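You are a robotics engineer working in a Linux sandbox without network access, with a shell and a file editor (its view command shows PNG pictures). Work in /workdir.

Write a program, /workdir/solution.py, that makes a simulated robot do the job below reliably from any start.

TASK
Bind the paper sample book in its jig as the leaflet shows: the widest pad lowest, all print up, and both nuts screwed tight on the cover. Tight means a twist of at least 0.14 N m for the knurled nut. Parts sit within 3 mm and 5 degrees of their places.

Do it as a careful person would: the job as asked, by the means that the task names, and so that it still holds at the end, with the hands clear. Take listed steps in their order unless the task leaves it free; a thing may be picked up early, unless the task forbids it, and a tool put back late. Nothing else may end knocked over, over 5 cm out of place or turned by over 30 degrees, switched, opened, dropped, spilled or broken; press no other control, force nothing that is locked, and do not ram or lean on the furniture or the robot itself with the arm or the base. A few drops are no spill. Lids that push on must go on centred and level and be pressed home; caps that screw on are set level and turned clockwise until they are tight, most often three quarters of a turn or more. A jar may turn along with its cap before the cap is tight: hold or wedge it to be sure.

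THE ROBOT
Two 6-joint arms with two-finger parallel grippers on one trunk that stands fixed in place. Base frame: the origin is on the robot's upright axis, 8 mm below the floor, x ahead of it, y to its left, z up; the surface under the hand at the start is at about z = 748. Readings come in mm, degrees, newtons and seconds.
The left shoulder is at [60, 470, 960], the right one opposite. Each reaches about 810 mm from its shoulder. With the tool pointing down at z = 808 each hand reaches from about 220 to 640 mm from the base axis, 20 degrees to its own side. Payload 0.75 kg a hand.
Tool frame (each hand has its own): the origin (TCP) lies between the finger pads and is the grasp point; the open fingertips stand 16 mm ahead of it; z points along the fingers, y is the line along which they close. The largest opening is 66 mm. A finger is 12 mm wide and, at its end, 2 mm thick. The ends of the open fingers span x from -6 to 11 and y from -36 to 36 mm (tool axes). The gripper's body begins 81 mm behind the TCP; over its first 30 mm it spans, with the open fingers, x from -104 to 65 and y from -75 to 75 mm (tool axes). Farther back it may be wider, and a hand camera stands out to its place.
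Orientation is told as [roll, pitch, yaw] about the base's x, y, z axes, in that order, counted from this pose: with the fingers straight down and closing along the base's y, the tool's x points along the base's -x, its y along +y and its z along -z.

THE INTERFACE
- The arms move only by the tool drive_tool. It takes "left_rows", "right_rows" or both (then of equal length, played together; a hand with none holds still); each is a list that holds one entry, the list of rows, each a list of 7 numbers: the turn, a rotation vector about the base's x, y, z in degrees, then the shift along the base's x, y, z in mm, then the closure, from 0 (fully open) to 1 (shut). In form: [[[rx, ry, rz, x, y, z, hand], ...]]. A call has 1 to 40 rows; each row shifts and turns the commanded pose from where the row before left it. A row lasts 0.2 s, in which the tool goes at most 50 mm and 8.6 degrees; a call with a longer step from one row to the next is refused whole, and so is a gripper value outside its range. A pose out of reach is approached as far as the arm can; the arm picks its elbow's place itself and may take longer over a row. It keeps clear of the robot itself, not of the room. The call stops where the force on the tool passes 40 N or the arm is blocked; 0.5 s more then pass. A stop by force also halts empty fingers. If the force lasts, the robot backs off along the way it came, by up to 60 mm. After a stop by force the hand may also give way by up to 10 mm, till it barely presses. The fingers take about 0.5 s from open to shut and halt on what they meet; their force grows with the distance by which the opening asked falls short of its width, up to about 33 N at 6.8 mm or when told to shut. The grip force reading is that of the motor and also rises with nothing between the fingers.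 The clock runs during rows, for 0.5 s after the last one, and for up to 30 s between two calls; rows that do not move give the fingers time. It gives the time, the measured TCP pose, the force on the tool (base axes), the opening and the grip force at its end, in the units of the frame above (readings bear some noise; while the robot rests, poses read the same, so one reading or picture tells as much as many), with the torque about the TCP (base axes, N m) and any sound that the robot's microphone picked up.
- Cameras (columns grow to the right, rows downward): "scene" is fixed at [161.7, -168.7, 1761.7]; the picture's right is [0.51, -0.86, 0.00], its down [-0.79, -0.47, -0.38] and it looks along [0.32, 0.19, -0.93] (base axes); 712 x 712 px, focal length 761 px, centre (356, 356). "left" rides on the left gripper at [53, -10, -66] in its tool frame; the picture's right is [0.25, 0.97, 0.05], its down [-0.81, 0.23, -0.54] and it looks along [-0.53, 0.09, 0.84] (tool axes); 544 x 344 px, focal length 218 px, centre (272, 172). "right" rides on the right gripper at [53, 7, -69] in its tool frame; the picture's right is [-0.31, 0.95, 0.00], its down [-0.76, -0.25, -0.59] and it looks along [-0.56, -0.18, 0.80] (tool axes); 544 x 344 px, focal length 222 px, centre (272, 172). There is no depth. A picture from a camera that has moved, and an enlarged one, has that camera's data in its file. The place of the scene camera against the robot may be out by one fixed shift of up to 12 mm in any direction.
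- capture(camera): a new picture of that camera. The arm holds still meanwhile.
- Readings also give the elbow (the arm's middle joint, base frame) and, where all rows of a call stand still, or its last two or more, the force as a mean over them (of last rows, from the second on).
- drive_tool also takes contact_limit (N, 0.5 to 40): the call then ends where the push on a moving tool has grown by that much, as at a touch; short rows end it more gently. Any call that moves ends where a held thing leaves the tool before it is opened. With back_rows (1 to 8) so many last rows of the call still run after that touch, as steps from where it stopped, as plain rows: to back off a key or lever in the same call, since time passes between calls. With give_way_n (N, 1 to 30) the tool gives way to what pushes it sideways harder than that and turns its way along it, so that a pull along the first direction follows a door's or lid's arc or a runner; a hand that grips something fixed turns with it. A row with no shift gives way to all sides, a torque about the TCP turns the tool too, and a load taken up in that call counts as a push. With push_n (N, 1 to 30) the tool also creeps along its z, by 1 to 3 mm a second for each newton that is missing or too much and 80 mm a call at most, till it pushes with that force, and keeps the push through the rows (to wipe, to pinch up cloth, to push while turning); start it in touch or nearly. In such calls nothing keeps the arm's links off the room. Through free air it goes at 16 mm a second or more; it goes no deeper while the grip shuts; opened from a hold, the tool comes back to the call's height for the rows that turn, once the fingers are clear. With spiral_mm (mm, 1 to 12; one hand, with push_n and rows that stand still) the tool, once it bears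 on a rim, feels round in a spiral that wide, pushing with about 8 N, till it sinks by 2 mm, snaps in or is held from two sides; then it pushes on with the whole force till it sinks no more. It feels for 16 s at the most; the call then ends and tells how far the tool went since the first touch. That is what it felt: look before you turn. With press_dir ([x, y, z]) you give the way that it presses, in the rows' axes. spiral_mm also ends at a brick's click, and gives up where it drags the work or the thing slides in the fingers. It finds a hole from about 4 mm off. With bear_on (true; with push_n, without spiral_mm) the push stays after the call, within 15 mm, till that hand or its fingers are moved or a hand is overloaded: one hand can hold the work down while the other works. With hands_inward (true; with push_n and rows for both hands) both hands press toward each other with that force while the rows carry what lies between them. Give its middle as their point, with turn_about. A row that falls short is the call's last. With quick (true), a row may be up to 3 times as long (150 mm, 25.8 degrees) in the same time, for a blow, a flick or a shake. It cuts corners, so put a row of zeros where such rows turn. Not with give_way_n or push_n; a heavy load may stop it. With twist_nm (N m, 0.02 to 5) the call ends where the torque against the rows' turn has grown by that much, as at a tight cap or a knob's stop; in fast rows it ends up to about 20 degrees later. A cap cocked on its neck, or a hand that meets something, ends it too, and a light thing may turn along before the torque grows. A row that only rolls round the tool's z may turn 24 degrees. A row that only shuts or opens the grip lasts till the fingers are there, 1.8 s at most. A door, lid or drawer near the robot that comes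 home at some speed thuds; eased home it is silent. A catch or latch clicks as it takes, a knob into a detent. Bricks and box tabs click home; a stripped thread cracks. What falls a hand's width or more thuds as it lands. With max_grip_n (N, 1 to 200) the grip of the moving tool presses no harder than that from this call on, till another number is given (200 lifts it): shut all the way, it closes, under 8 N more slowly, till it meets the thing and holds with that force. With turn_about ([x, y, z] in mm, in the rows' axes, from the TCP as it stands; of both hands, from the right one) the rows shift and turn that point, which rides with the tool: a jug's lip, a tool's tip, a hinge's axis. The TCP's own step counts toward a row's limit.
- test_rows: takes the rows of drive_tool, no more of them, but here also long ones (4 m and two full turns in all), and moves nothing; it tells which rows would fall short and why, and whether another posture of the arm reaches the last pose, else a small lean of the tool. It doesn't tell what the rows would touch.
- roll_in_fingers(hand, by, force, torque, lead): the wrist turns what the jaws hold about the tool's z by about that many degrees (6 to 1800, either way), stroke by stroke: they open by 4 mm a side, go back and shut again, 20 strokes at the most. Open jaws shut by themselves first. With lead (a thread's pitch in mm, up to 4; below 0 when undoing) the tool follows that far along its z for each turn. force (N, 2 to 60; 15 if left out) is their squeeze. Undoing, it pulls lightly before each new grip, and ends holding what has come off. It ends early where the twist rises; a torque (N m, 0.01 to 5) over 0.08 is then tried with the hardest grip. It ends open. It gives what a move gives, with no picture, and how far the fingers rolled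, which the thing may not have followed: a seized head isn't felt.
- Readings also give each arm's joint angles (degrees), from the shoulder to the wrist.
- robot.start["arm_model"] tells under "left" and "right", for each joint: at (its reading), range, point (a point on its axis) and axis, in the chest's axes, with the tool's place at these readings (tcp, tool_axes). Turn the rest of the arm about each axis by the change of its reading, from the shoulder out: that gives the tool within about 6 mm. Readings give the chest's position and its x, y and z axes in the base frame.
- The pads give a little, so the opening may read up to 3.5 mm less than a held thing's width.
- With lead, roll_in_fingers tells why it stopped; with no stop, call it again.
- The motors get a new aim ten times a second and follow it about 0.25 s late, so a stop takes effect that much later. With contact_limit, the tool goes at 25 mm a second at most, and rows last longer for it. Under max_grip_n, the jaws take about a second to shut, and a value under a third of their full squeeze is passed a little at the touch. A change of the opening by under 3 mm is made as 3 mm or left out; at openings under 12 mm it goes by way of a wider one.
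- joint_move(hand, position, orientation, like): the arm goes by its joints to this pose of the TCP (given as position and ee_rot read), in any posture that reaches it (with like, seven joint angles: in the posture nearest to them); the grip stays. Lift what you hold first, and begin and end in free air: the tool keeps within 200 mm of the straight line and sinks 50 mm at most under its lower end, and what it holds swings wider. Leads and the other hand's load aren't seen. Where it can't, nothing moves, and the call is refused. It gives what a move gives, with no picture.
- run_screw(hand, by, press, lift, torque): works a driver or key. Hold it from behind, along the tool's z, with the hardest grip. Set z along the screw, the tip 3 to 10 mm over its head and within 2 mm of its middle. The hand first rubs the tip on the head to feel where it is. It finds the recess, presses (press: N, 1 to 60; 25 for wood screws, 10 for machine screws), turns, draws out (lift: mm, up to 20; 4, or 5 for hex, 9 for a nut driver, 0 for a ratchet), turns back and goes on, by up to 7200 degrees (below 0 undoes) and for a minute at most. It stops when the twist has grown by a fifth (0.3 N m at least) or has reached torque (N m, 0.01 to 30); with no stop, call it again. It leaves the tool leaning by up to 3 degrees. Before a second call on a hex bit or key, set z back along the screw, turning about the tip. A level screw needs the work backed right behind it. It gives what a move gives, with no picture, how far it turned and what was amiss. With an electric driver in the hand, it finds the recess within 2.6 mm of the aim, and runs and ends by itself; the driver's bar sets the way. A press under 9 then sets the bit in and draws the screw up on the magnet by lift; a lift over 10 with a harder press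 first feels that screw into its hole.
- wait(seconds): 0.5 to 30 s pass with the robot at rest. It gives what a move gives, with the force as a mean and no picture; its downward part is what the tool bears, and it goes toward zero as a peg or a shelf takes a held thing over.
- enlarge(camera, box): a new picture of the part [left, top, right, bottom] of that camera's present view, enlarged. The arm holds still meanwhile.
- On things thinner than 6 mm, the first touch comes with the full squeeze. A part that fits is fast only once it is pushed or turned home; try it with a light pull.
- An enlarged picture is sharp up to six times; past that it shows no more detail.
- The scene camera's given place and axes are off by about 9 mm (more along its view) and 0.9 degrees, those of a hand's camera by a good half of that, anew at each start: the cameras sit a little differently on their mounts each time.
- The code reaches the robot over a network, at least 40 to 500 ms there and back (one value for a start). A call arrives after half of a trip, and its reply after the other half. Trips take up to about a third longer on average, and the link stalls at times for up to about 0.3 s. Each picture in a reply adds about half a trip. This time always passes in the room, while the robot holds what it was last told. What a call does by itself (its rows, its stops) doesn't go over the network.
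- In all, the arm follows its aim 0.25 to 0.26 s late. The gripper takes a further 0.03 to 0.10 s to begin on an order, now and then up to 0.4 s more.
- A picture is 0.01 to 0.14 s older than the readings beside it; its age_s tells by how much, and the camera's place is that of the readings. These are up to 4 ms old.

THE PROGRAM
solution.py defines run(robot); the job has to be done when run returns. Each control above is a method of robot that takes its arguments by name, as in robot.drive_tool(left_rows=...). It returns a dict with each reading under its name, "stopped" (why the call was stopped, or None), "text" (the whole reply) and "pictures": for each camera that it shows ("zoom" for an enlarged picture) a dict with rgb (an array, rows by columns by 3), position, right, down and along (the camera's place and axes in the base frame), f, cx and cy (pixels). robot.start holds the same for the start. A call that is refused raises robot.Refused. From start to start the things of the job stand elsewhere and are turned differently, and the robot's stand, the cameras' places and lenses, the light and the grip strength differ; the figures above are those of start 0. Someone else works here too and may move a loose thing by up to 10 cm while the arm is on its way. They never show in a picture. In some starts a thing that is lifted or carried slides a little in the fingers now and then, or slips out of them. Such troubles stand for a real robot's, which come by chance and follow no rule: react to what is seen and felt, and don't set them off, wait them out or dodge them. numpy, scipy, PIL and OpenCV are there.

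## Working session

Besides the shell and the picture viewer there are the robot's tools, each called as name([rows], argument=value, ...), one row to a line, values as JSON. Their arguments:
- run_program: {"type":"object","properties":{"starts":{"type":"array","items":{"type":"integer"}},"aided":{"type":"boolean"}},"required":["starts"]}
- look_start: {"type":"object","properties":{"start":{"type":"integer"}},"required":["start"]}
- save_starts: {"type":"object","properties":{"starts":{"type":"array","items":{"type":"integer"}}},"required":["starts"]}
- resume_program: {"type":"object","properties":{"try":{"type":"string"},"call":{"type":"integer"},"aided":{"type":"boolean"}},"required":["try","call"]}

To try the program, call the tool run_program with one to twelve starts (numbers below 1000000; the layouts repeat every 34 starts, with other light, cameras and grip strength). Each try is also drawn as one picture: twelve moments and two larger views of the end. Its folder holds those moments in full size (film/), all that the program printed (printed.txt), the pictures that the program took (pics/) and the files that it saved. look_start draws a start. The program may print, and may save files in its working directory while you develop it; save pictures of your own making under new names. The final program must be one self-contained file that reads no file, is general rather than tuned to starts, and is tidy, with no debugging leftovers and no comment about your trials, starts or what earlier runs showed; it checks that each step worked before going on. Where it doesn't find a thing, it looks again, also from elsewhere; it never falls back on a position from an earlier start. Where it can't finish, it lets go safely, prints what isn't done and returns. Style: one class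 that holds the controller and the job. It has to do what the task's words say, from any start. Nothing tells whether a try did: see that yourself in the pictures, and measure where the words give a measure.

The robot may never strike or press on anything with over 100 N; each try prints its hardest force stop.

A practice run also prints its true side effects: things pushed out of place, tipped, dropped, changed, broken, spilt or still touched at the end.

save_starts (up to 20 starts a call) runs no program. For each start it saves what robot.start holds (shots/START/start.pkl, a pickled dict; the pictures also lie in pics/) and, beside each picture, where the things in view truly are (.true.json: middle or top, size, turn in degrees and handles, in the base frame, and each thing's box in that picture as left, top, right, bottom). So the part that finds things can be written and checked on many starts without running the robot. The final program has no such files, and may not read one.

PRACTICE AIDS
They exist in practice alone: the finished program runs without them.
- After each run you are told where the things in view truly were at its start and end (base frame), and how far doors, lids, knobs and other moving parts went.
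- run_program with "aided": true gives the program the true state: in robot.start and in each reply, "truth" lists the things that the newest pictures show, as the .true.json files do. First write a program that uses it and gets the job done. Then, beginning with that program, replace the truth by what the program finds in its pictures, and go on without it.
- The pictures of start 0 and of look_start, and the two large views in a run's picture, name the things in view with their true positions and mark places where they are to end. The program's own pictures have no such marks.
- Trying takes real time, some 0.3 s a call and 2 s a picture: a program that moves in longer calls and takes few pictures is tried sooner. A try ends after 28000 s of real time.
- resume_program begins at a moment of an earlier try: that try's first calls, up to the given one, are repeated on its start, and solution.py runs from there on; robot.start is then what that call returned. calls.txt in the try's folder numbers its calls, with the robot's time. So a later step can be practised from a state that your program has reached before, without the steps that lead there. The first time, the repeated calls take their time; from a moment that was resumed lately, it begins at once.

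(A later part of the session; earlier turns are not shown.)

```bash
cd /workdir && python3 summ.py 058 | cut -c1-420; ./build.sh && awk 'length>120' solution.py; rm -rf src_058; cp -r src src_058; wc solution.py; cat src/d_fit.py src/e_cal.py
```

```text
234 | br r40 ASIDE@110 | bl r10* | bl r30 e19 s26 | gr l15* | gr r30 e17 s0 e13 s17 | ye l-5* | ye r35 e15 s13 | pi r25* | pi r30 e20 s8 | da r10* !!549 MISS@552 | da r10* !!573 | da r30 e15 s5 | br r38 e30 t30/0 pk24 OK | br r20 e26 t21/0 pk21 OK t6/0 [1766 2736s] e
235 | br r20 ASIDE@108 | bl r5 e18 s61 | gr l30 e20 s14 SURVEY@356 | ye l30* | ye r0 e14 s12 SURVEY@508 | pi r5 e16 s0 e12 s0 e12 s8 | da l25 e16 s4 | br r15 e27 t17/0 pk26 OK | br r12 e27 t14/0 pk26 OK t6/0 [1520 2620s] e
236 | bl r15 e15 s18 | gr l15 e16 s16 | ye l15* | ye r20 e17 s0 e13 s0 e18 s13 | pi r20 e21 s7 | da l20 e20 s7 | br r25 !!464 MISS@467 | br r25 e30 t21/0 pk23 OK | br r12 e26 t11/0 pk25 OK t4/0 [1360 2231s] e
237 | bl r30* | bl r30 e19 s17 | gr l20 e19 s16 | ye l15* | ye l25 e14 s13 | pi r30 e15 s10 | da l30 e17 s6 | br l32 e28 t20/0 pk21 OK | br r22 e26 t21/0 pk22 OK t6/0 [1433 2304s] e
238 | br r20 ASIDE@115 | bl r10 e14 s20 | gr l25 e18 s12 | ye l-30 e17 s0 e16 s12 | pi r20 e16 s24 | da r15 e16 s2 | br r25 e26 t22/0 pk18 OK | br r12 e28 t12/0 pk20 OK t5/0 [1344 2140s] e
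239 | br r10 ASIDE@109 | bl r10 e17 s19 | gr l20 e15 s30 | ye l25 e20 s15 | pi r15 e17 s7 | da l30 e14 s0 e15 s14 | br r22 e30 t26/0 pk17 OK | br r15 e29 t12/0 pk21 OK t5/0 [1469 2327s] e
303 | br r18 ASIDE@102 | bl r-20* | bl r5 !!169 e5 LOST@172 NOSEAT@181 SURVEY@248 | bl r5 e16 s22 | gr l30 e18 s23 | ye l25* | ye r10 e16 s11 | pi r25 e18 s17 | da l25 e19 s16 | br r12 e27 t17/0 pk22 OK | br r12 e30 t10/0 pk26 OK t6/0 [1455 2238s] e
334 | br l35 ASIDE@114 | bl r20 e14 s18 | gr l15 e17 s18 | ye l20 e18 s15 | pi r-25 e19 s2 | da l-15 e17 s9 | br l15 e31 t20/0 pk16 OK | br r35 e27 t24/0 pk14 OK t12/0 [1635 2687s] e
 1701 11688 93879 solution.py
    # ---- Fitting edges ----

    @staticmethod
    def pixels(view, points):
        """Where points of the camera's frame lie in its picture."""
        return points[..., :2] / np.maximum(points[..., 2:], 1) * view.focal + view.centre

    @staticmethod
    def sample(image, pixels, method=cv2.INTER_LINEAR):
        pixels = np.clip(pixels, -9999, 9999).astype(np.float32)
        values = cv2.remap(image, pixels.reshape(len(pixels), -1, 2), None, method)
        return values.reshape(pixels.shape[:-1] + image.shape[2:])

    def match_edges(self, view, place, samples, reach, colour=None):
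        """Seeks each sample's edge within reach; gives its point, pixel, normal and success."""
        seen = apply(place, samples)
        spots = self.pixels(view, seen)
        free = self.sample(view.free, spots, cv2.INTER_NEAREST).all(1)
        if free.sum() < 4:
            return np.zeros((0, 8))
        on, ahead, inside, foot = spots[free].transpose(1, 0, 2)
        along = unit(ahead - on)
        normal = along[:, ::-1] * [1, -1]
        normal *= np.sign(((on - inside) * normal).sum(1))[:, None]
        side = np.maximum(((foot - on) * normal).sum(1), 0)[:, None]
        span = max(reach * view.focal / np.median(seen[free, 0, 2]), 2.0)
        step = max(span / 24, 0.5)
        count = int(span / step)
        offsets = np.arange(-count - 4, count + 5) * step

        def profile(start):
            line = start[:, None] + normal[:, None] * offsets[:, None]
            return sum(self.sample(view.rgb, line + k * along[:, None], cv2.INTER_CUBIC)
                       for k in (-1, 0, 1)) / 3

        def rise(values):
            return (values[:, 5:-3] + values[:, 6:-2] - values[:, 2:-6] - values[:, 3:-5]) / 2

        if colour is None:
            own = sum(self.sample(view.rgb, inside + k * along) for k in (-2, 0, 2))[:, None] / 3
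            colour = np.median(own, 0)
            if reach <= 4:
                colour = colour * np.clip(own.sum(2, keepdims=True) / max(colour.sum(), 1), 0.6, 1.8)
        unlike = norm(profile(on) - colour, axis=2)
        lower = (side > 0) * norm(rise(profile(on + side * normal)), axis=2)
        score = (np.sqrt(np.maximum(rise(unlike), 0)) + 0.8 * np.sqrt(lower)) ** 2
        score /= 1 + (unlike[:, :-8] / (15 + 0.2 * norm(colour, axis=-1))) ** 4
        offsets = offsets[4:-4]
        best = 1 + np.argmax((score * np.exp(-0.35 * (offsets / span) ** 2))[:, 1:-1], 1)
        before, peak, after = (score[np.arange(len(on)), best + k] for k in (-1, 0, 1))
        between = np.clip((after - before) / np.maximum(4 * peak - 2 * before - 2 * after, 1e-6), -1, 1)
        found = on + normal * (offsets[best] + step * between)[:, None]
        good = peak > np.where(side[:, 0] > 0, 14, 7)
        good &= self.sample(view.free, found + 2 * normal, cv2.INTER_NEAREST) > 0
        return np.c_[samples[free, 0], found, normal, good]

    def fit(self, model, guess, doubt, views, reaches, colour=None):
        """Fits a model's edges to (view, camera pose) pairs; doubt is the guess's uncertainty."""
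        place, prior = guess, np.diag(1 / np.square(doubt, dtype=float))
        for reach in reaches:
            matches = []
            for view, camera in views:
                local = inv(camera) @ place
                matches.append(np.vstack([self.match_edges(view, local, samples, reach, colour)
                                          for samples in model(inv(local)[:3, 3]) if len(samples)]))
            for _ in range(4):
                information, gradient, hits = np.zeros((6, 6)), np.zeros(6), []
                for (view, camera), match in zip(views, matches):
                    local = inv(camera) @ place
                    points, found, normal, good = np.split(match, [3, 5, 7], 1)
                    seen = apply(local, points)
                    density = view.focal / np.maximum(seen[:, 2], 1)
                    miss = ((found - self.pixels(view, seen)) * normal).sum(1)
                    slope = np.c_[normal, -(normal * seen[:, :2]).sum(1) / seen[:, 2]]
                    slope = density[:, None] * slope @ local[:3, :3]
                    slope = np.c_[slope, np.radians(np.cross(points, slope))]
                    noise = np.maximum(0.4, 0.15 * reach * density)
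                    weight = good[:, 0] / (noise ** 2 + miss ** 2)
                    information += slope.T @ (weight[:, None] * slope)
                    gradient += slope.T @ (weight * miss)
                    hits.append(good[:, 0] * (np.abs(miss) < 2.5 * noise))
                gradient -= prior @ to_vector(inv(guess) @ place)
                place = place @ from_vector(np.linalg.solve(information + prior, gradient))
        hits = np.concatenate(hits)
        return Record(pose=place, information=information, hits=hits.sum(),
                      share=hits.sum() / max(len(hits), 1))

    # ---- Edge models ----

    @staticmethod
    def finger_edges():
        """The edges of the open fingers in the tool's frame."""
        edges = np.vstack([edge((-2.1, 33.2, 14.2), (-17.2, 37.3, -28.8), 4 * X, 20),
                           edge((0.1, 33, 16.1), (6.7, 33, 16.1), -6 * Z, 10),
                           edge((8.65, 36.15, 14.2), (13.3, 45.15, -7.8), -3 * X, 12)])
        return np.vstack([edges, edges * [1, -1, 1]])

    @staticmethod
    def slab_edges(eye, size, top, rounding):
        """The upper edges of a box as seen from the eye, with the sides that show."""
        edges = []
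        for (out, along), sign in product(((X, Y), (Y, X)), (-1, 1)):
            half, length, out = out @ size / 2, along @ size / 2 - 3, out * sign
            side_shows = eye @ out > half
            core = out * (half - rounding) + Z * (top - size[2] + rounding if side_shows else top - rounding)
            grazed = unit(np.cross(along, eye - core))
            limb = core + rounding * grazed * np.sign(grazed @ (out - Z if side_shows else out + Z))
            upper = out * (half - 0.3 * rounding) + Z * (top - 0.3 * rounding) if side_shows else limb
            edges.append(edge(upper - along * length, upper + along * length, -4 * out,
                              int(length / 2.5) + 6, limb - upper))
        return np.vstack(edges)

    @staticmethod
    def circle_edges(middle, radius, inward, count, side=0 * Z, eye=0 * Z):
        """Samples of a level circle's edge, with its side where that faces the eye."""
        angles = np.linspace(0, 2 * np.pi, count, endpoint=False)[:, None]
        out = np.cos(angles) * X + np.sin(angles) * Y
        points = middle + radius * out
        side_shows = ((eye - points) * out).sum(1, keepdims=True) > 0
        return np.stack([points, points + 0.1 * np.cross(Z, out), points - inward * out,
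                         points + side * side_shows], 1)

    def holes(self, kind):
        """The middles of a part's holes in its lower face."""
        if kind == "brass":
            return np.zeros((1, 3))
        return grid((-POST_X, POST_X), (SIZES[kind][1] / 2 - HOLE_INSET,), (0,)) * self.scale

    def overturned(self, kind):
        """The frame that a part seems to have from its other face."""
        return pose(Z * SIZES[kind][2] * self.scale, Y * 180)

    def outline(self, kind):
        """Points that span a thing."""
        return grid(np.linspace(-0.5, 0.5, 9), (-0.5, 0, 0.5), (0, 1)) * SIZES.get(kind, PLATE) * self.scale

    def nut_edges(self, eye):
        """A nut is a knurled head on a hub; it shows its top, its flank or its underside."""
        radius, hub, bore, top, head = self.scale * np.array([SIZES["brass"][0] / 2 - 0.15, NUT_HUB, NUT_BORE,
                                                              SIZES["brass"][2], NUT_HEAD])
        sight = unit(eye - Z * (top - head / 2))
        if sight[2] > 0.35:
            mouth = self.circle_edges(0 * Z, bore, 0, 24)
            mouth[:, 2, 2] += 0.35 * top
            through = mouth[:, 0] + (eye - mouth[:, 0]) * top / eye[2]
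            return [*np.split(self.circle_edges(Z * top, radius, 1.5, 48, -Z * head, eye), 8),
                    *np.split(self.circle_edges(Z * top, bore, -1.5, 24), 4),
                    mouth[norm(through[:, :2], axis=1) < bore - 0.6]]
        if sight[2] < -0.35:
            return [*np.split(self.circle_edges(Z * (top - head), radius, 1.0, 48, Z * head, eye), 8),
                    *np.split(self.circle_edges(0 * Z, hub, 1.5, 24), 4),
                    *np.split(self.circle_edges(0 * Z, bore, -1.5, 12), 2)]
        edges, across = [], unit(np.cross(Z, sight))
        for reach, end, length in ((radius, top, -head), (radius, top - head, head), (hub, 0, top - head)):
            ring = self.circle_edges(Z * end, reach, 0, int(4 * reach))
            ring[:, 2, 2] += np.sign(length) * 1.5
            edges += np.array_split(ring[ring[:, 0, :2] @ sight[:2] > 0.3 * reach], 3)
        return edges + [edge(out * radius + Z * (top - head + 1), out * radius + Z * (top - 1), -1.5 * out, 12)
                        for out in (-across, across)]

    def model(self, kind, holes=True):
        """The function that gives a thing's edges, in groups of one colour, as seen from a place in its frame."""
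        size = np.array(SIZES.get(kind, PLATE)) * self.scale

        def slab(eye):
            rings = [self.circle_edges(hole + Z * size[2], HOLE_RADIUS * self.scale, -2.5, 20)
                     for hole in self.holes(kind)]
            return [np.vstack([self.slab_edges(eye, size, size[2], 0.4)] + rings * holes)]

        return {"wood": lambda eye: [self.slab_edges(eye, size, 0, 1.0)], "brass": self.nut_edges}.get(kind, slab)

    # ---- Calibration ----

    def find_fingers(self, arm, views):
        """Measures how the camera truly sits on the hand from where the open fingers show."""
        edges = apply(inv(arm.mount), self.finger_edges())
        views = [(self.unmasked(view), np.eye(4)) for view in views]
        found = self.fit(lambda eye: [edges], np.eye(4), (4, 4, 7, 0.2, 0.2, 0.2), views,
                         (12, 8, 4, 3, 2, 1, 0.6), colour=np.percentile(arm.wide.rgb, 12, (0, 1)))
        if found.share < 0.5:
            raise RuntimeError(f"the {arm.name} camera does not show the fingers")
        arm.mount_error = arm.finger_fit = inv(found.pose)

    def sight_jig(self, view, guess, reaches, share):
        """Measures the jig's plate in a view and, if that much of it fits, calibrates with it."""
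        camera = self.camera(view)
        doubt = np.array([1.5, 1.5, 1.5, 0.25, 0.25, 0.3]) * reaches[0]
        found = self.fit(self.model("wood"), guess, doubt, [(view, camera)], reaches)
        if found.share < share or found.hits < 85:
            return False
        spread = 4 * inv(found.information + 1e-4 * np.eye(6)) + np.diag(np.square([0.15] * 3 + [0.05] * 3))
        self.sightings.append(Record(arm=view.arm, joints=view.joints, jig=inv(camera) @ found.pose,
                                     scale=self.scale, weight=np.linalg.cholesky(inv(spread)).T))
        self.jig = found.pose if self.jig is None else self.jig
        self.adjust()
        return True

    def seek_jig(self, arm, again=False):
        """Looks for the jig without trusting the arm's calibration; again means from over it, too, if need be."""
        view = self.look(arm)
        arm.window = cv2.distanceTransform(view.free, cv2.DIST_L2, 3)
        self.map[:] = UNSEEN
        self.chart(view)
        near, reach = ((470, 0), 260) if self.jig is None else (self.jig[:2, 3], 60)
        guess = self.spot("wood", near, reach)[0][1] @ pose(Z * PLATE[2])
        plate = apply(guess, self.outline("wood"))
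        if self.sight_jig(self.look(arm, plate), guess, (12, 9, 6, 4, 2, 1), 0.72):
            return True
        return again and self.visit(arm, plate, 280) and self.seek_jig(arm)

    def calibrate(self, arm):
        """Finds the fingers and the jig, then looks at the jig in postures that differ widely."""
        places = [pose((x, -arm.side * y, self.table + 270), Y * 180)
                  for x, y in ((330, 300), (370, 70), (320, 150), (430, 140), (300, 10))]
        views = [arm.wide]
        for place in places[:2]:
            self.travel(arm, place, 160.0)
            views.append(self.look(arm))
        self.find_fingers(arm, views)
        if not any(self.travel(arm, place, 160.0) and self.seek_jig(arm, True) for place in places[1:]):
            raise RuntimeError("the jig was not found")
        plate = apply(self.jig, self.outline("wood"))
        postures = np.array([self.solve(arm, tool) for distance in (225, 280)
                             for _, tool in self.viewpoints(arm, plate, distance)])
        used, missing = [arm.joints], 7
        while missing:
            if len(used) > 16:
                raise RuntimeError("the jig could not be measured")
            for _ in range(missing):
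                apart = norm((postures[:, None] - used) * [2, 1, 0.7, 1.3, 1.3, 0.6], axis=2).min(1)
                used.append(postures[apart.argmax()])
            tour = used[-missing:]
            while tour:
                nearest = norm(tour - arm.joints, axis=1).argmin()
                self.cross(arm, tour.pop(nearest), 120.0)
                missing -= self.seek_jig(arm)

    def adjust(self):
        """Finds the jig's pose, the things' scale and the arms' errors that explain all sightings."""
        def misfit(values):
            self.jig, self.scale = pose(values[:3], Z * values[3]), values[4] / 100
            errors = [np.full(6, (self.scale - 0.96) / 0.08)]
            for arm, own in zip(self.arms, values[5:].reshape(2, 3, 6)):
                arm.offsets, arm.base = own[0], from_vector(own[1])
                arm.mount_error = arm.finger_fit @ from_vector(own[2])
                errors += list(own / CALIBRATION_DOUBT)
            for sighting in self.sightings:
                seen = sighting.jig.copy()
                seen[:3, 3] *= self.scale / sighting.scale
                errors.append(sighting.weight @ to_vector(inv(self.jig) @ self.camera(sighting) @ seen))
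            return np.array(errors)

        values = np.r_[self.jig[:3, 3], to_vector(self.jig)[5], 100 * self.scale]
        for arm in self.arms:
            values = np.r_[values, arm.offsets, to_vector(arm.base), to_vector(inv(arm.finger_fit) @ arm.mount_error)]
        for tolerance in (1000, 20, 8, 4, 3):
            error = misfit(values)
            weight = 1 / np.hypot(1, norm(error, axis=1, keepdims=True) / tolerance)
            weight[:-len(self.sightings)] = 1
            slope = [(weight * (misfit(values + step) - error)).ravel() / 0.01 for step in 0.01 * np.eye(len(values))]
            values = values - np.linalg.lstsq(np.transpose(slope), (weight * error).ravel(), rcond=None)[0]
        misfit(values)
        self.table = self.jig[2, 3] - PLATE[2] * self.scale
```

View /workdir/runs/058_start334/film.png

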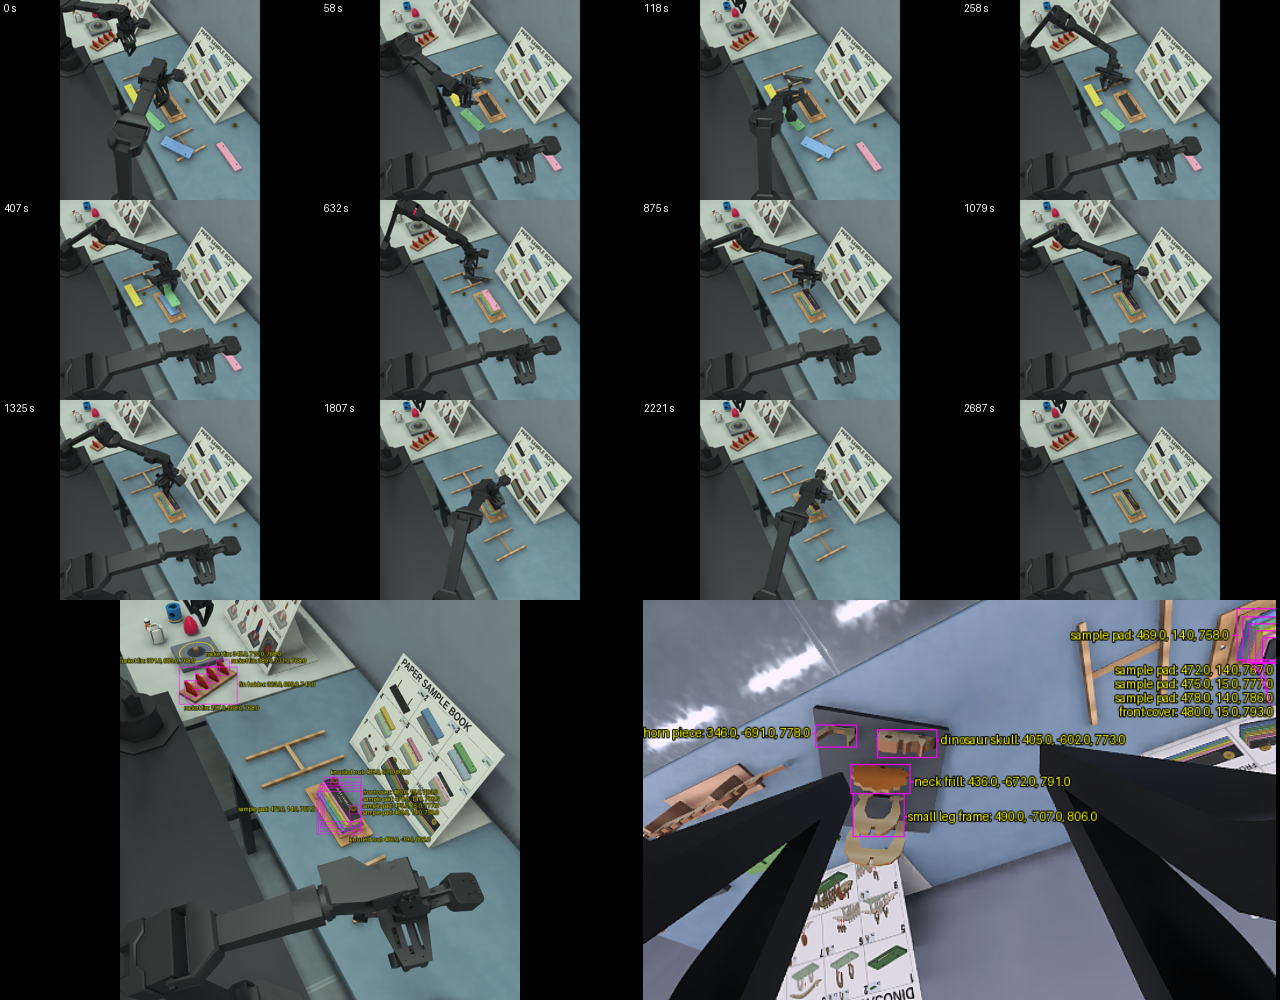

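run_program(starts=[336,337,338,339,340,341,342,343,344,345,346,347])

```text
start 336: the program ran to its end; ended at 2756 s after 1796 calls; force stops 0; side effects: none; picture: runs/059_start336/film.png
truly, at the start (base frame, mm): sample pad middle [408.0, -199.0, 757.0], turned -147.0 degrees; sample pad middle [438.0, 207.0, 754.0], turned 118.0 degrees; sample pad middle [589.0, 273.0, 747.0], turned -8.0 degrees; sample pad middle [694.0, -337.0, 745.0], turned -27.0 degrees; front cover middle [430.0, -21.0, 742.0], turned 108.0 degrees; knurled nut middle [605.0, -70.0, 746.0], turned 167.0 degrees; knurled nut middle [540.0, -182.0, 746.0], turned -30.0 degrees; back board middle [542.0, -24.0, 774.0], turned -96.0 degrees; paper rest middle [431.0, -272.0, 746.0], turned -105.0 degrees; paper rest middle [515.0, 268.0, 745.0], turned -100.0 degrees
truly, at the end (base frame, mm): sample pad middle [542.0, -25.0, 756.0], turned -96.0 degrees; sample pad middle [544.0, -25.0, 766.0], turned -96.0 degrees; sample pad middle [547.0, -26.0, 775.0], turned -96.0 degrees; sample pad middle [550.0, -26.0, 785.0], turned -96.0 degrees; front cover middle [553.0, -26.0, 791.0], turned -96.0 degrees; knurled nut middle [563.0, 26.0, 800.0], turned -175.0 degrees; dinosaur skull middle [380.0, -587.0, 770.0], turned -99.0 degrees; neck frill middle [434.0, -635.0, 787.0], turned -99.0 degrees; small leg frame middle [495.0, -645.0, 802.0], turned -99.0 degrees; horn piece middle [363.0, -688.0, 775.0], turned -99.0 degrees; rocket fin middle [452.0, 662.0, 769.0], turned -125.0 degrees; large leg frame middle [555.0, -655.0, 807.0], turned -99.0 degrees; leg holder middle [464.0, -640.0, 748.0], turned -99.0 degrees; fin holder middle [430.0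, 677.0, 746.0], turned -125.0 degrees
A move of the right arm fell short: stopped in row 7 (right hand): the held thing left the tool; the commanded pose is now the measured one.
A move of the right arm fell short: stopped in row 8 (right hand): the held thing left the tool; the commanded pose is now the measured one.
A move of the right arm fell short: stopped in row 6 (right hand): the held thing left the tool; the commanded pose is now the measured one.
The right nut sits on the cover and bears 0.26 N m.
The left nut sits on the cover and bears 0.26 N m.
The book is bound and both nuts are tight.

start 337: the program ran to its end; ended at 2065 s after 1304 calls; force stops 0; side effects: none; picture: runs/059_start337/film.png
truly, at the start (base frame, mm): sample pad middle [662.0, -430.0, 748.0], turned 34.0 degrees; sample pad middle [298.0, 213.0, 759.0], turned 93.0 degrees; sample pad middle [550.0, 114.0, 757.0], turned 98.0 degrees; sample pad middle [429.0, -281.0, 758.0], turned -168.0 degrees; front cover middle [432.0, 238.0, 756.0], turned 117.0 degrees; knurled nut middle [348.0, -116.0, 750.0], turned -39.0 degrees; knurled nut middle [534.0, -94.0, 750.0], turned -143.0 degrees; paper rest middle [408.0, 163.0, 749.0], turned -86.0 degrees; back board middle [431.0, -88.0, 779.0], turned -93.0 degrees; paper rest middle [407.0, -351.0, 749.0], turned -84.0 degrees; leaflet middle [685.0, -101.0, 878.0], turned -93.0 degrees
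truly, at the end (base frame, mm): sample pad middle [431.0, -88.0, 760.0], turned -93.0 degrees; sample pad middle [434.0, -88.0, 770.0], turned -94.0 degrees; sample pad middle [436.0, -88.0, 779.0], turned -94.0 degrees; sample pad middle [439.0, -89.0, 789.0], turned -93.0 degrees; front cover middle [442.0, -89.0, 796.0], turned -93.0 degrees; knurled nut middle [451.0, -35.0, 805.0], turned -37.0 degrees; knurled nut middle [445.0, -143.0, 805.0], turned -10.0 degrees; rocket fin middle [321.0, 633.0, 770.0], turned -97.0 degrees; large leg frame middle [452.0, -671.0, 808.0], turned -46.0 degrees; rocket fin middle [272.0, 639.0, 770.0], turned -97.0 degrees; rocket fin middle [369.0, 627.0, 770.0], turned -97.0 degrees; rocket fin middle [224.0, 645.0, 770.0], turned -97.0 degrees; small leg frame middle [410.0, -712.0, 802.0], turned -46.0 degrees; fin holder middle [297.0, 636.0, 749.0], turned -97.0 degrees; paper rest middle [407.0, -351.0, 749.0], turned -84.0 degrees; neck frill middle [368.0, -754.0, 788.0], turned -46.0 degrees
The right nut sits on the cover and bears 0.22 N m.
The left nut sits on the cover and bears 0.26 N m.
The book is bound and both nuts are tight.

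start 338: the program ran to its end; ended at 2175 s after 1303 calls; force stops 0; side effects: none; picture: runs/059_start338/film.png
truly, at the start (base frame, mm): sample pad middle [328.0, -91.0, 748.0], turned -70.0 degrees; sample pad middle [336.0, 105.0, 748.0], turned 39.0 degrees; sample pad middle [515.0, 161.0, 757.0], turned 110.0 degrees; sample pad middle [355.0, -378.0, 754.0], turned 107.0 degrees; front cover middle [600.0, 320.0, 745.0], turned 3.0 degrees; knurled nut middle [527.0, -336.0, 750.0], turned -19.0 degrees; knurled nut middle [533.0, -178.0, 750.0], turned 56.0 degrees; back board middle [449.0, -21.0, 778.0], turned -92.0 degrees; paper rest middle [459.0, 221.0, 748.0], turned -110.0 degrees; paper rest middle [377.0, -263.0, 748.0], turned -92.0 degrees; leaflet middle [681.0, -52.0, 868.0], turned -95.0 degrees
truly, at the end (base frame, mm): sample pad middle [449.0, -21.0, 759.0], turned -92.0 degrees; sample pad middle [452.0, -20.0, 769.0], turned -92.0 degrees; sample pad middle [455.0, -21.0, 779.0], turned -92.0 degrees; sample pad middle [458.0, -20.0, 789.0], turned -92.0 degrees; front cover middle [460.0, -20.0, 796.0], turned -92.0 degrees; knurled nut middle [464.0, -76.0, 805.0], turned 88.0 degrees; knurled nut middle [468.0, 34.0, 805.0], turned -35.0 degrees; rocket fin middle [326.0, 597.0, 769.0], turned -95.0 degrees; rocket fin middle [279.0, 601.0, 769.0], turned -95.0 degrees; rocket fin middle [373.0, 594.0, 769.0], turned -95.0 degrees; rocket fin middle [420.0, 590.0, 769.0], turned -95.0 degrees; fin holder middle [350.0, 595.0, 748.0], turned -95.0 degrees; small leg frame middle [430.0, -751.0, 805.0], turned -73.0 degrees; large leg frame middle [489.0, -733.0, 811.0], turned -73.0 degrees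; dinosaur skull middle [300.0, -748.0, 773.0], turned -73.0 degrees; neck frill middle [370.0, -768.0, 790.0], turned -73.0 degrees
The right nut sits on the cover and bears 0.32 N m.
The left nut sits on the cover and bears 0.31 N m.
The book is bound and both nuts are tight.

start 339: the program ran to its end; ended at 2637 s after 1570 calls; force stops 0; side effects: none; picture: runs/059_start339/film.png
truly, at the start (base frame, mm): sample pad middle [607.0, -248.0, 766.0], turned -55.0 degrees; sample pad middle [390.0, 125.0, 762.0], turned -10.0 degrees; sample pad middle [638.0, 325.0, 761.0], turned -149.0 degrees; sample pad middle [467.0, -316.0, 754.0], turned -121.0 degrees; front cover middle [595.0, 65.0, 751.0], turned -81.0 degrees; knurled nut middle [363.0, -135.0, 756.0], turned 2.0 degrees; knurled nut middle [341.0, -62.0, 756.0], turned -130.0 degrees; paper rest middle [524.0, -250.0, 756.0], turned -39.0 degrees; back board middle [507.0, -1.0, 783.0], turned -84.0 degrees; paper rest middle [492.0, 269.0, 756.0], turned -53.0 degrees
truly, at the end (base frame, mm): sample pad middle [507.0, -1.0, 765.0], turned -84.0 degrees; sample pad middle [509.0, -1.0, 775.0], turned -84.0 degrees; sample pad middle [512.0, 0.0, 784.0], turned -85.0 degrees; sample pad middle [515.0, 0.0, 793.0], turned -85.0 degrees; front cover middle [517.0, 1.0, 800.0], turned -85.0 degrees; knurled nut middle [518.0, 52.0, 808.0], turned -99.0 degrees; knurled nut middle [527.0, -51.0, 808.0], turned 47.0 degrees; rocket fin middle [277.0, 636.0, 778.0], turned -87.0 degrees; rocket fin middle [329.0, 639.0, 778.0], turned -87.0 degrees; rocket fin middle [225.0, 633.0, 778.0], turned -87.0 degrees; rocket fin middle [381.0, 641.0, 778.0], turned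 -87.0 degrees; fin holder middle [303.0, 637.0, 756.0], turned -87.0 degrees; horn piece middle [474.0, -692.0, 783.0], turned -133.0 degrees; dinosaur skull middle [539.0, -621.0, 778.0], turned -133.0 degrees; neck frill middle [557.0, -687.0, 794.0], turned -133.0 degrees
A move of the left arm fell short: stopped in row 10 (left hand): the held thing left the tool; the commanded pose is now the measured one.
The right nut sits on the cover and bears 0.29 N m.
The left nut sits on the cover and bears 0.26 N m.
The book is bound and both nuts are tight.

start 340: the program ran to its end; ended at 2476 s after 1396 calls; force stops 0; side effects: none; picture: runs/059_start340/film.png
truly, at the start (base frame, mm): sample pad middle [497.0, -214.0, 753.0], turned 90.0 degrees; sample pad middle [338.0, 320.0, 764.0], turned 91.0 degrees; sample pad middle [687.0, 237.0, 753.0], turned -22.0 degrees; sample pad middle [299.0, -234.0, 761.0], turned 44.0 degrees; front cover middle [323.0, 0.0, 750.0], turned -59.0 degrees; knurled nut middle [586.0, -353.0, 755.0], turned 63.0 degrees; knurled nut middle [524.0, -75.0, 755.0], turned 2.0 degrees; paper rest middle [352.0, -262.0, 754.0], turned -96.0 degrees; back board middle [440.0, -24.0, 782.0], turned -96.0 degrees; paper rest middle [453.0, 254.0, 754.0], turned -87.0 degrees; leaflet middle [693.0, -48.0, 890.0], turned -96.0 degrees
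truly, at the end (base frame, mm): sample pad middle [440.0, -24.0, 764.0], turned -96.0 degrees; sample pad middle [443.0, -25.0, 773.0], turned -96.0 degrees; sample pad middle [445.0, -25.0, 782.0], turned -96.0 degrees; sample pad middle [448.0, -25.0, 792.0], turned -96.0 degrees; front cover middle [451.0, -25.0, 798.0], turned -96.0 degrees; knurled nut middle [450.0, -77.0, 807.0], turned -41.0 degrees; knurled nut middle [461.0, 25.0, 807.0], turned 13.0 degrees; small leg frame middle [410.0, -647.0, 812.0], turned -68.0 degrees; large leg frame middle [469.0, -623.0, 818.0], turned -68.0 degrees; neck frill middle [351.0, -672.0, 797.0], turned -68.0 degrees; rocket fin middle [428.0, 577.0, 778.0], turned -135.0 degrees; dinosaur skull middle [277.0, -659.0, 779.0], turned -68.0 degrees; fin holder middle [371.0, 634.0, 755.0], turned -135.0 degrees; leg holder middle [380.0, -660.0, 757.0], turned -68.0 degrees; horn piece middle [317.0, -757.0, 785.0], turned -68.0 degrees; paper rest middle [352.0, -262.0, 754.0], turned -96.0 degrees
The right nut sits on the cover and bears 0.27 N m.
The left nut sits on the cover and bears 0.26 N m.
The book is bound and both nuts are tight.

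start 341: the program ran to its end; ended at 948 s after 474 calls; force stops 0; side effects: none; picture: runs/059_start341/film.png
truly, at the start (base frame, mm): sample pad middle [332.0, -96.0, 740.0], turned 32.0 degrees; sample pad middle [327.0, 98.0, 748.0], turned 97.0 degrees; sample pad middle [545.0, 198.0, 753.0], turned 77.0 degrees; sample pad middle [519.0, -370.0, 740.0], turned 107.0 degrees; front cover middle [598.0, 215.0, 737.0], turned -91.0 degrees; knurled nut middle [520.0, -120.0, 742.0], turned 36.0 degrees; knurled nut middle [599.0, -284.0, 742.0], turned 79.0 degrees; back board middle [458.0, -42.0, 769.0], turned -92.0 degrees; paper rest middle [447.0, 204.0, 742.0], turned -92.0 degrees; paper rest middle [383.0, -284.0, 741.0], turned -92.0 degrees
truly, at the end (base frame, mm): sample pad middle [457.0, -41.0, 751.0], turned -92.0 degrees; sample pad middle [459.0, -42.0, 761.0], turned -92.0 degrees; sample pad middle [463.0, -42.0, 770.0], turned -92.0 degrees; sample pad middle [517.0, -275.0, 740.0], turned 53.0 degrees; front cover middle [469.0, -42.0, 777.0], turned -92.0 degrees; knurled nut middle [453.0, -178.0, 742.0], turned 159.0 degrees; knurled nut middle [599.0, -284.0, 742.0], turned 79.0 degrees; fin holder middle [373.0, 619.0, 742.0], turned -71.0 degrees; small leg frame middle [383.0, -733.0, 793.0], turned -93.0 degrees; dinosaur skull middle [272.0, -692.0, 763.0], turned -93.0 degrees; neck frill middle [327.0, -730.0, 779.0], turned -93.0 degrees; large leg frame middle [440.0, -736.0, 798.0], turned -93.0 degrees; leg holder middle [355.0, -731.0, 743.0], turned -93.0 degrees; horn piece middle [268.0, -786.0, 768.0], turned -93.0 degrees; paper rest middle [383.0, -284.0, 741.0], turned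 -92.0 degrees
A move of the right arm fell short: stopped in row 6 (right hand): the held thing left the tool; the commanded pose is now the measured one.
A move of the right arm fell short: stopped in row 13 (right hand): the held thing left the tool; the commanded pose is now the measured one.
Stopped: the front cover cannot be reached. Not done: adding the front cover, fastening the left nut, fastening the right nut, trying both nuts.

start 342: the program ran to its end; ended at 2807 s after 1789 calls; force stops 0; side effects: none; picture: runs/059_start342/film.png
truly, at the start (base frame, mm): sample pad middle [537.0, -62.0, 748.0], turned 91.0 degrees; sample pad middle [348.0, 102.0, 752.0], turned -2.0 degrees; sample pad middle [521.0, 130.0, 760.0], turned 136.0 degrees; sample pad middle [537.0, -332.0, 748.0], turned 10.0 degrees; front cover middle [400.0, 305.0, 745.0], turned 143.0 degrees; knurled nut middle [286.0, -11.0, 750.0], turned 45.0 degrees; knurled nut middle [346.0, -421.0, 750.0], turned -142.0 degrees; paper rest middle [351.0, -271.0, 749.0], turned -95.0 degrees; back board middle [438.0, -33.0, 778.0], turned -95.0 degrees; paper rest middle [468.0, 249.0, 749.0], turned 57.0 degrees; leaflet middle [690.0, -57.0, 874.0], turned -95.0 degrees
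truly, at the end (base frame, mm): sample pad middle [438.0, -34.0, 759.0], turned -96.0 degrees; sample pad middle [441.0, -34.0, 769.0], turned -96.0 degrees; sample pad middle [444.0, -34.0, 779.0], turned -96.0 degrees; sample pad middle [447.0, -35.0, 789.0], turned -96.0 degrees; front cover middle [449.0, -34.0, 796.0], turned -96.0 degrees; knurled nut middle [460.0, 18.0, 804.0], turned 43.0 degrees; knurled nut middle [449.0, -89.0, 804.0], turned -76.0 degrees; dinosaur skull middle [296.0, -680.0, 773.0], turned -109.0 degrees; neck frill middle [341.0, -736.0, 789.0], turned -109.0 degrees; small leg frame middle [398.0, -755.0, 804.0], turned -109.0 degrees; large leg frame middle [455.0, -775.0, 809.0], turned -109.0 degrees; horn piece middle [264.0, -775.0, 778.0], turned -109.0 degrees; leg holder middle [370.0, -745.0, 751.0], turned -109.0 degrees; paper rest middle [351.0, -271.0, 749.0], turned -95.0 degrees
The right nut sits on the cover and bears 0.17 N m.
The left nut sits on the cover and bears 0.18 N m.
The book is bound and both nuts are tight.

start 343: the program ran to its end; ended at 2934 s after 1536 calls; force stops 0; side effects: none; picture: runs/059_start343/film.png
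truly, at the start (base frame, mm): sample pad middle [376.0, -207.0, 750.0], turned -14.0 degrees; sample pad middle [316.0, 365.0, 744.0], turned 40.0 degrees; sample pad middle [580.0, 401.0, 745.0], turned -150.0 degrees; sample pad middle [558.0, -284.0, 738.0], turned -102.0 degrees; front cover middle [424.0, 348.0, 744.0], turned -103.0 degrees; knurled nut middle [522.0, -147.0, 740.0], turned -107.0 degrees; knurled nut middle [480.0, 168.0, 740.0], turned -73.0 degrees; paper rest middle [411.0, 380.0, 739.0], turned -73.0 degrees; paper rest middle [393.0, -141.0, 739.0], turned -85.0 degrees; back board middle [418.0, 93.0, 769.0], turned -88.0 degrees; rocket fin middle [314.0, 685.0, 762.0], turned -119.0 degrees; leaflet middle [672.0, 101.0, 874.0], turned -88.0 degrees; rocket fin middle [268.0, 710.0, 762.0], turned -119.0 degrees; fin holder middle [245.0, 722.0, 740.0], turned -119.0 degrees
truly, at the end (base frame, mm): sample pad middle [418.0, 94.0, 750.0], turned -89.0 degrees; sample pad middle [421.0, 94.0, 760.0], turned -88.0 degrees; sample pad middle [424.0, 94.0, 770.0], turned -88.0 degrees; sample pad middle [427.0, 94.0, 779.0], turned -89.0 degrees; front cover middle [429.0, 95.0, 786.0], turned -88.0 degrees; knurled nut middle [436.0, 40.0, 795.0], turned -172.0 degrees; knurled nut middle [433.0, 148.0, 795.0], turned -151.0 degrees; small leg frame middle [467.0, -520.0, 795.0], turned -56.0 degrees; neck frill middle [416.0, -554.0, 780.0], turned -56.0 degrees; dinosaur skull middle [344.0, -557.0, 763.0], turned -56.0 degrees; large leg frame middle [515.0, -487.0, 801.0], turned -56.0 degrees; horn piece middle [329.0, -648.0, 762.0], turned -88.0 degrees; leg holder middle [442.0, -537.0, 741.0], turned -56.0 degrees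; paper rest middle [411.0, 380.0, 739.0], turned -73.0 degrees; fin holder middle [245.0, 722.0, 740.0], turned -119.0 degrees
The right nut sits on the cover and bears 0.27 N m.
The left nut sits on the cover and bears 0.26 N m.
The book is bound and both nuts are tight.

start 344: the program ran to its end; ended at 2672 s after 1686 calls; force stops 0; side effects: none; picture: runs/059_start344/film.png
truly, at the start (base frame, mm): sample pad middle [506.0, -236.0, 737.0], turned -80.0 degrees; sample pad middle [259.0, 258.0, 749.0], turned -89.0 degrees; sample pad middle [518.0, 303.0, 745.0], turned -87.0 degrees; sample pad middle [302.0, -180.0, 737.0], turned -19.0 degrees; front cover middle [390.0, 260.0, 746.0], turned 98.0 degrees; knurled nut middle [249.0, 47.0, 739.0], turned -15.0 degrees; knurled nut middle [289.0, -19.0, 739.0], turned -79.0 degrees; paper rest middle [385.0, 260.0, 738.0], turned -82.0 degrees; back board middle [409.0, -25.0, 766.0], turned -88.0 degrees; paper rest middle [346.0, -313.0, 738.0], turned -69.0 degrees; leaflet middle [662.0, -14.0, 872.0], turned -88.0 degrees
truly, at the end (base frame, mm): sample pad middle [409.0, -25.0, 748.0], turned -88.0 degrees; sample pad middle [411.0, -24.0, 757.0], turned -88.0 degrees; sample pad middle [414.0, -25.0, 767.0], turned -88.0 degrees; sample pad middle [416.0, -24.0, 776.0], turned -88.0 degrees; front cover middle [419.0, -24.0, 782.0], turned -88.0 degrees; knurled nut middle [426.0, -75.0, 791.0], turned 171.0 degrees; knurled nut middle [422.0, 27.0, 791.0], turned -162.0 degrees; small leg frame middle [400.0, -675.0, 792.0], turned -87.0 degrees; neck frill middle [341.0, -678.0, 778.0], turned -87.0 degrees; large leg frame middle [458.0, -671.0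, 797.0], turned -87.0 degrees; dinosaur skull middle [280.0, -645.0, 762.0], turned -87.0 degrees; rocket fin middle [310.0, 664.0, 760.0], turned -98.0 degrees; rocket fin middle [261.0, 670.0, 760.0], turned -98.0 degrees; rocket fin middle [212.0, 677.0, 760.0], turned -98.0 degrees; leg holder middle [370.0, -677.0, 740.0], turned -87.0 degrees; fin holder middle [237.0, 674.0, 739.0], turned -98.0 degrees
The right nut sits on the cover and bears 0.18 N m.
The left nut sits on the cover and bears 0.16 N m.
The book is bound and both nuts are tight.

start 345: the program ran to its end; ended at 2036 s after 1344 calls; force stops 0; side effects: none; picture: runs/059_start345/film.png
truly, at the start (base frame, mm): sample pad middle [485.0, -271.0, 761.0], turned -140.0 degrees; sample pad middle [392.0, 320.0, 761.0], turned 86.0 degrees; sample pad middle [522.0, 293.0, 758.0], turned -159.0 degrees; sample pad middle [370.0, 100.0, 749.0], turned 79.0 degrees; front cover middle [552.0, 157.0, 750.0], turned 92.0 degrees; knurled nut middle [292.0, -151.0, 751.0], turned 17.0 degrees; knurled nut middle [491.0, -81.0, 751.0], turned -35.0 degrees; paper rest middle [488.0, -209.0, 750.0], turned -116.0 degrees; back board middle [482.0, 94.0, 780.0], turned -92.0 degrees; paper rest middle [475.0, 376.0, 750.0], turned -94.0 degrees; leaflet middle [738.0, 67.0, 878.0], turned -91.0 degrees
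truly, at the end (base frame, mm): sample pad middle [482.0, 93.0, 761.0], turned -93.0 degrees; sample pad middle [485.0, 93.0, 771.0], turned -93.0 degrees; sample pad middle [487.0, 93.0, 780.0], turned -93.0 degrees; sample pad middle [490.0, 93.0, 790.0], turned -93.0 degrees; front cover middle [493.0, 93.0, 797.0], turned -93.0 degrees; knurled nut middle [496.0, 39.0, 806.0], turned -82.0 degrees; knurled nut middle [501.0, 146.0, 806.0], turned -57.0 degrees; small leg frame middle [461.0, -597.0, 805.0], turned -66.0 degrees; dinosaur skull middle [337.0, -612.0, 774.0], turned -66.0 degrees; neck frill middle [407.0, -622.0, 790.0], turned -66.0 degrees; large leg frame middle [516.0, -573.0, 810.0], turned -66.0 degrees; horn piece middle [377.0, -703.0, 779.0], turned -66.0 degrees; leg holder middle [434.0, -610.0, 752.0], turned -66.0 degrees; paper rest middle [475.0, 377.0, 750.0], turned -94.0 degrees
The right nut sits on the cover and bears 0.36 N m.
The left nut sits on the cover and bears 0.25 N m.
The book is bound and both nuts are tight.

start 346: the program ran to its end; ended at 2371 s after 1397 calls; force stops 0; side effects: none; picture: runs/059_start346/film.png
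truly, at the start (base frame, mm): sample pad middle [304.0, -300.0, 762.0], turned 124.0 degrees; sample pad middle [482.0, 256.0, 763.0], turned 113.0 degrees; sample pad middle [564.0, 335.0, 753.0], turned -128.0 degrees; sample pad middle [290.0, -116.0, 762.0], turned 83.0 degrees; front cover middle [401.0, -247.0, 761.0], turned 79.0 degrees; knurled nut middle [300.0, -67.0, 755.0], turned -177.0 degrees; knurled nut middle [541.0, -84.0, 755.0], turned 92.0 degrees; back board middle [443.0, 0.0, 783.0], turned -97.0 degrees; paper rest middle [393.0, -285.0, 754.0], turned -98.0 degrees; paper rest middle [434.0, 307.0, 754.0], turned -106.0 degrees; leaflet middle [686.0, -32.0, 882.0], turned -97.0 degrees
truly, at the end (base frame, mm): sample pad middle [443.0, 0.0, 765.0], turned -97.0 degrees; sample pad middle [446.0, 0.0, 774.0], turned -97.0 degrees; sample pad middle [449.0, -1.0, 784.0], turned -97.0 degrees; sample pad middle [452.0, -1.0, 794.0], turned -97.0 degrees; front cover middle [455.0, -1.0, 801.0], turned -97.0 degrees; knurled nut middle [453.0, -56.0, 810.0], turned -128.0 degrees; knurled nut middle [467.0, 52.0, 810.0], turned -47.0 degrees; small leg frame middle [391.0, -708.0, 809.0], turned -87.0 degrees; large leg frame middle [451.0, -705.0, 814.0], turned -87.0 degrees; rocket fin middle [294.0, 677.0, 775.0], turned -63.0 degrees; neck frill middle [330.0, -711.0, 794.0], turned -87.0 degrees; dinosaur skull middle [268.0, -676.0, 778.0], turned -87.0 degrees; rocket fin middle [338.0, 700.0, 775.0], turned -63.0 degrees; rocket fin middle [382.0, 723.0, 775.0], turned -63.0 degrees; leg holder middle [360.0, -710.0, 756.0], turned -87.0 degrees; fin holder middle [360.0, 711.0, 754.0], turned -63.0 degrees
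The right nut sits on the cover and bears 0.26 N m.
The left nut sits on the cover and bears 0.28 N m.
The book is bound and both nuts are tight.

start 347: the program ran to its end; ended at 2267 s after 1297 calls; force stops 0; side effects: none; picture: runs/059_start347/film.png
truly, at the start (base frame, mm): sample pad middle [342.0, 40.0, 744.0], turned 61.0 degrees; sample pad middle [392.0, 264.0, 757.0], turned 99.0 degrees; sample pad middle [640.0, 364.0, 744.0], turned -81.0 degrees; sample pad middle [440.0, -324.0, 753.0], turned -138.0 degrees; front cover middle [546.0, -44.0, 741.0], turned 77.0 degrees; knurled nut middle [391.0, 6.0, 746.0], turned 143.0 degrees; knurled nut middle [606.0, -271.0, 746.0], turned 52.0 degrees; paper rest middle [429.0, -216.0, 745.0], turned -125.0 degrees; back board middle [462.0, 41.0, 774.0], turned -91.0 degrees; paper rest middle [448.0, 324.0, 745.0], turned -88.0 degrees
truly, at the end (base frame, mm): sample pad middle [462.0, 41.0, 755.0], turned -91.0 degrees; sample pad middle [465.0, 42.0, 765.0], turned -91.0 degrees; sample pad middle [468.0, 41.0, 775.0], turned -91.0 degrees; sample pad middle [470.0, 42.0, 784.0], turned -91.0 degrees; front cover middle [473.0, 42.0, 791.0], turned -91.0 degrees; knurled nut middle [480.0, 94.0, 799.0], turned -108.0 degrees; dinosaur skull middle [444.0, -568.0, 766.0], turned -119.0 degrees; horn piece middle [399.0, -650.0, 771.0], turned -119.0 degrees; neck frill middle [476.0, -626.0, 782.0], turned -119.0 degrees; small leg frame middle [525.0, -653.0, 795.0], turned -119.0 degrees; leg holder middle [500.0, -639.0, 746.0], turned -119.0 degrees; paper rest middle [448.0, 324.0, 745.0], turned -88.0 degrees; large leg frame middle [574.0, -679.0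, 800.0], turned -119.0 degrees
The right nut sits on the cover and bears 0.29 N m.
The left nut sits on the cover and bears 0.26 N m.
The book is bound and both nuts are tight.
```

```bash
cd /workdir; ls runs/059_start341 runs/059_start341/pics | head -20; ls runs/059_start341/pics | wc -l; grep -n "left the tool" runs/059_start341/calls.txt | cut -c1-200; sed -n '1,3p' runs/059_start341/calls.txt | cut -c1-200; cat replay.py | head -60
```

```text
runs/059_start341:
calls.txt
film
film.png
pics
printed.txt
solution.py

runs/059_start341/pics:
000_left.json
000_left.png
000_right.json
000_right.png
000_scene.json
000_scene.png
004_left.json
004_left.png
007_left.json
007_left.png
009_left.json
354
1 5.5 s drive_tool
2 9.1 s drive_tool
3 9.5 s capture
"""replay.py run [n]: feeds a run's recorded replies to solution.py's code offline (in /tmp/rp)."""
import sys,os,glob,pickle,json,numpy as np
from PIL import Image
class End(BaseException): pass
class Replay:
    class Refused(Exception): pass
    def __init__(s,run,n=10**9):
        s.R=pickle.load(open(run+'/rec.pkl','rb')); s.start=s.R[0][2]; s.i=0; s.n=n
        s.F=[f for f in sorted(glob.glob(run+'/pics/*.png'),key=lambda f:int(f.split('/')[-1].split('_')[0])) if int(f.split('/')[-1].split('_')[0])]
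    def __getattr__(s,name):
        def f(**k):
            s.i+=1
            if s.i>=min(len(s.R),s.n+1) or s.R[s.i][0]!=name: raise End(s.i)
            r=s.R[s.i][2]
            for p in r['pictures'].values():
                while not np.allclose(json.load(open(s.F[0][:-3]+'json'))['position'],p['position'],atol=.2): s.F.pop(0)
                p['rgb']=np.array(Image.open(s.F.pop(0)).convert('RGB'))
            return r
        return f
def replay(run,n=10**9):
    run=os.path.abspath(run); sys.path.insert(0,'/workdir'); import solution as S
    os.system('rm -rf /tmp/rp; mkdir -p /tmp/rp'); os.chdir('/tmp/rp'); S.LOG[0]=open('log.txt','w'); b=S.BookBinder(S.Spy(Replay(run,n))); b.views=[]
    look=b.look
    def lk(*a,**k): v=look(*a,**k); v.n=b.robot.n; b.views.append(v); return v
    b.look=lk; S.dump=lambda b:None
    try: S.main(b)
    except End as e: print('replay ended at',e)
    return S,b
if __name__=='__main__': replay(sys.argv[1],*map(int,sys.argv[2:]))
```

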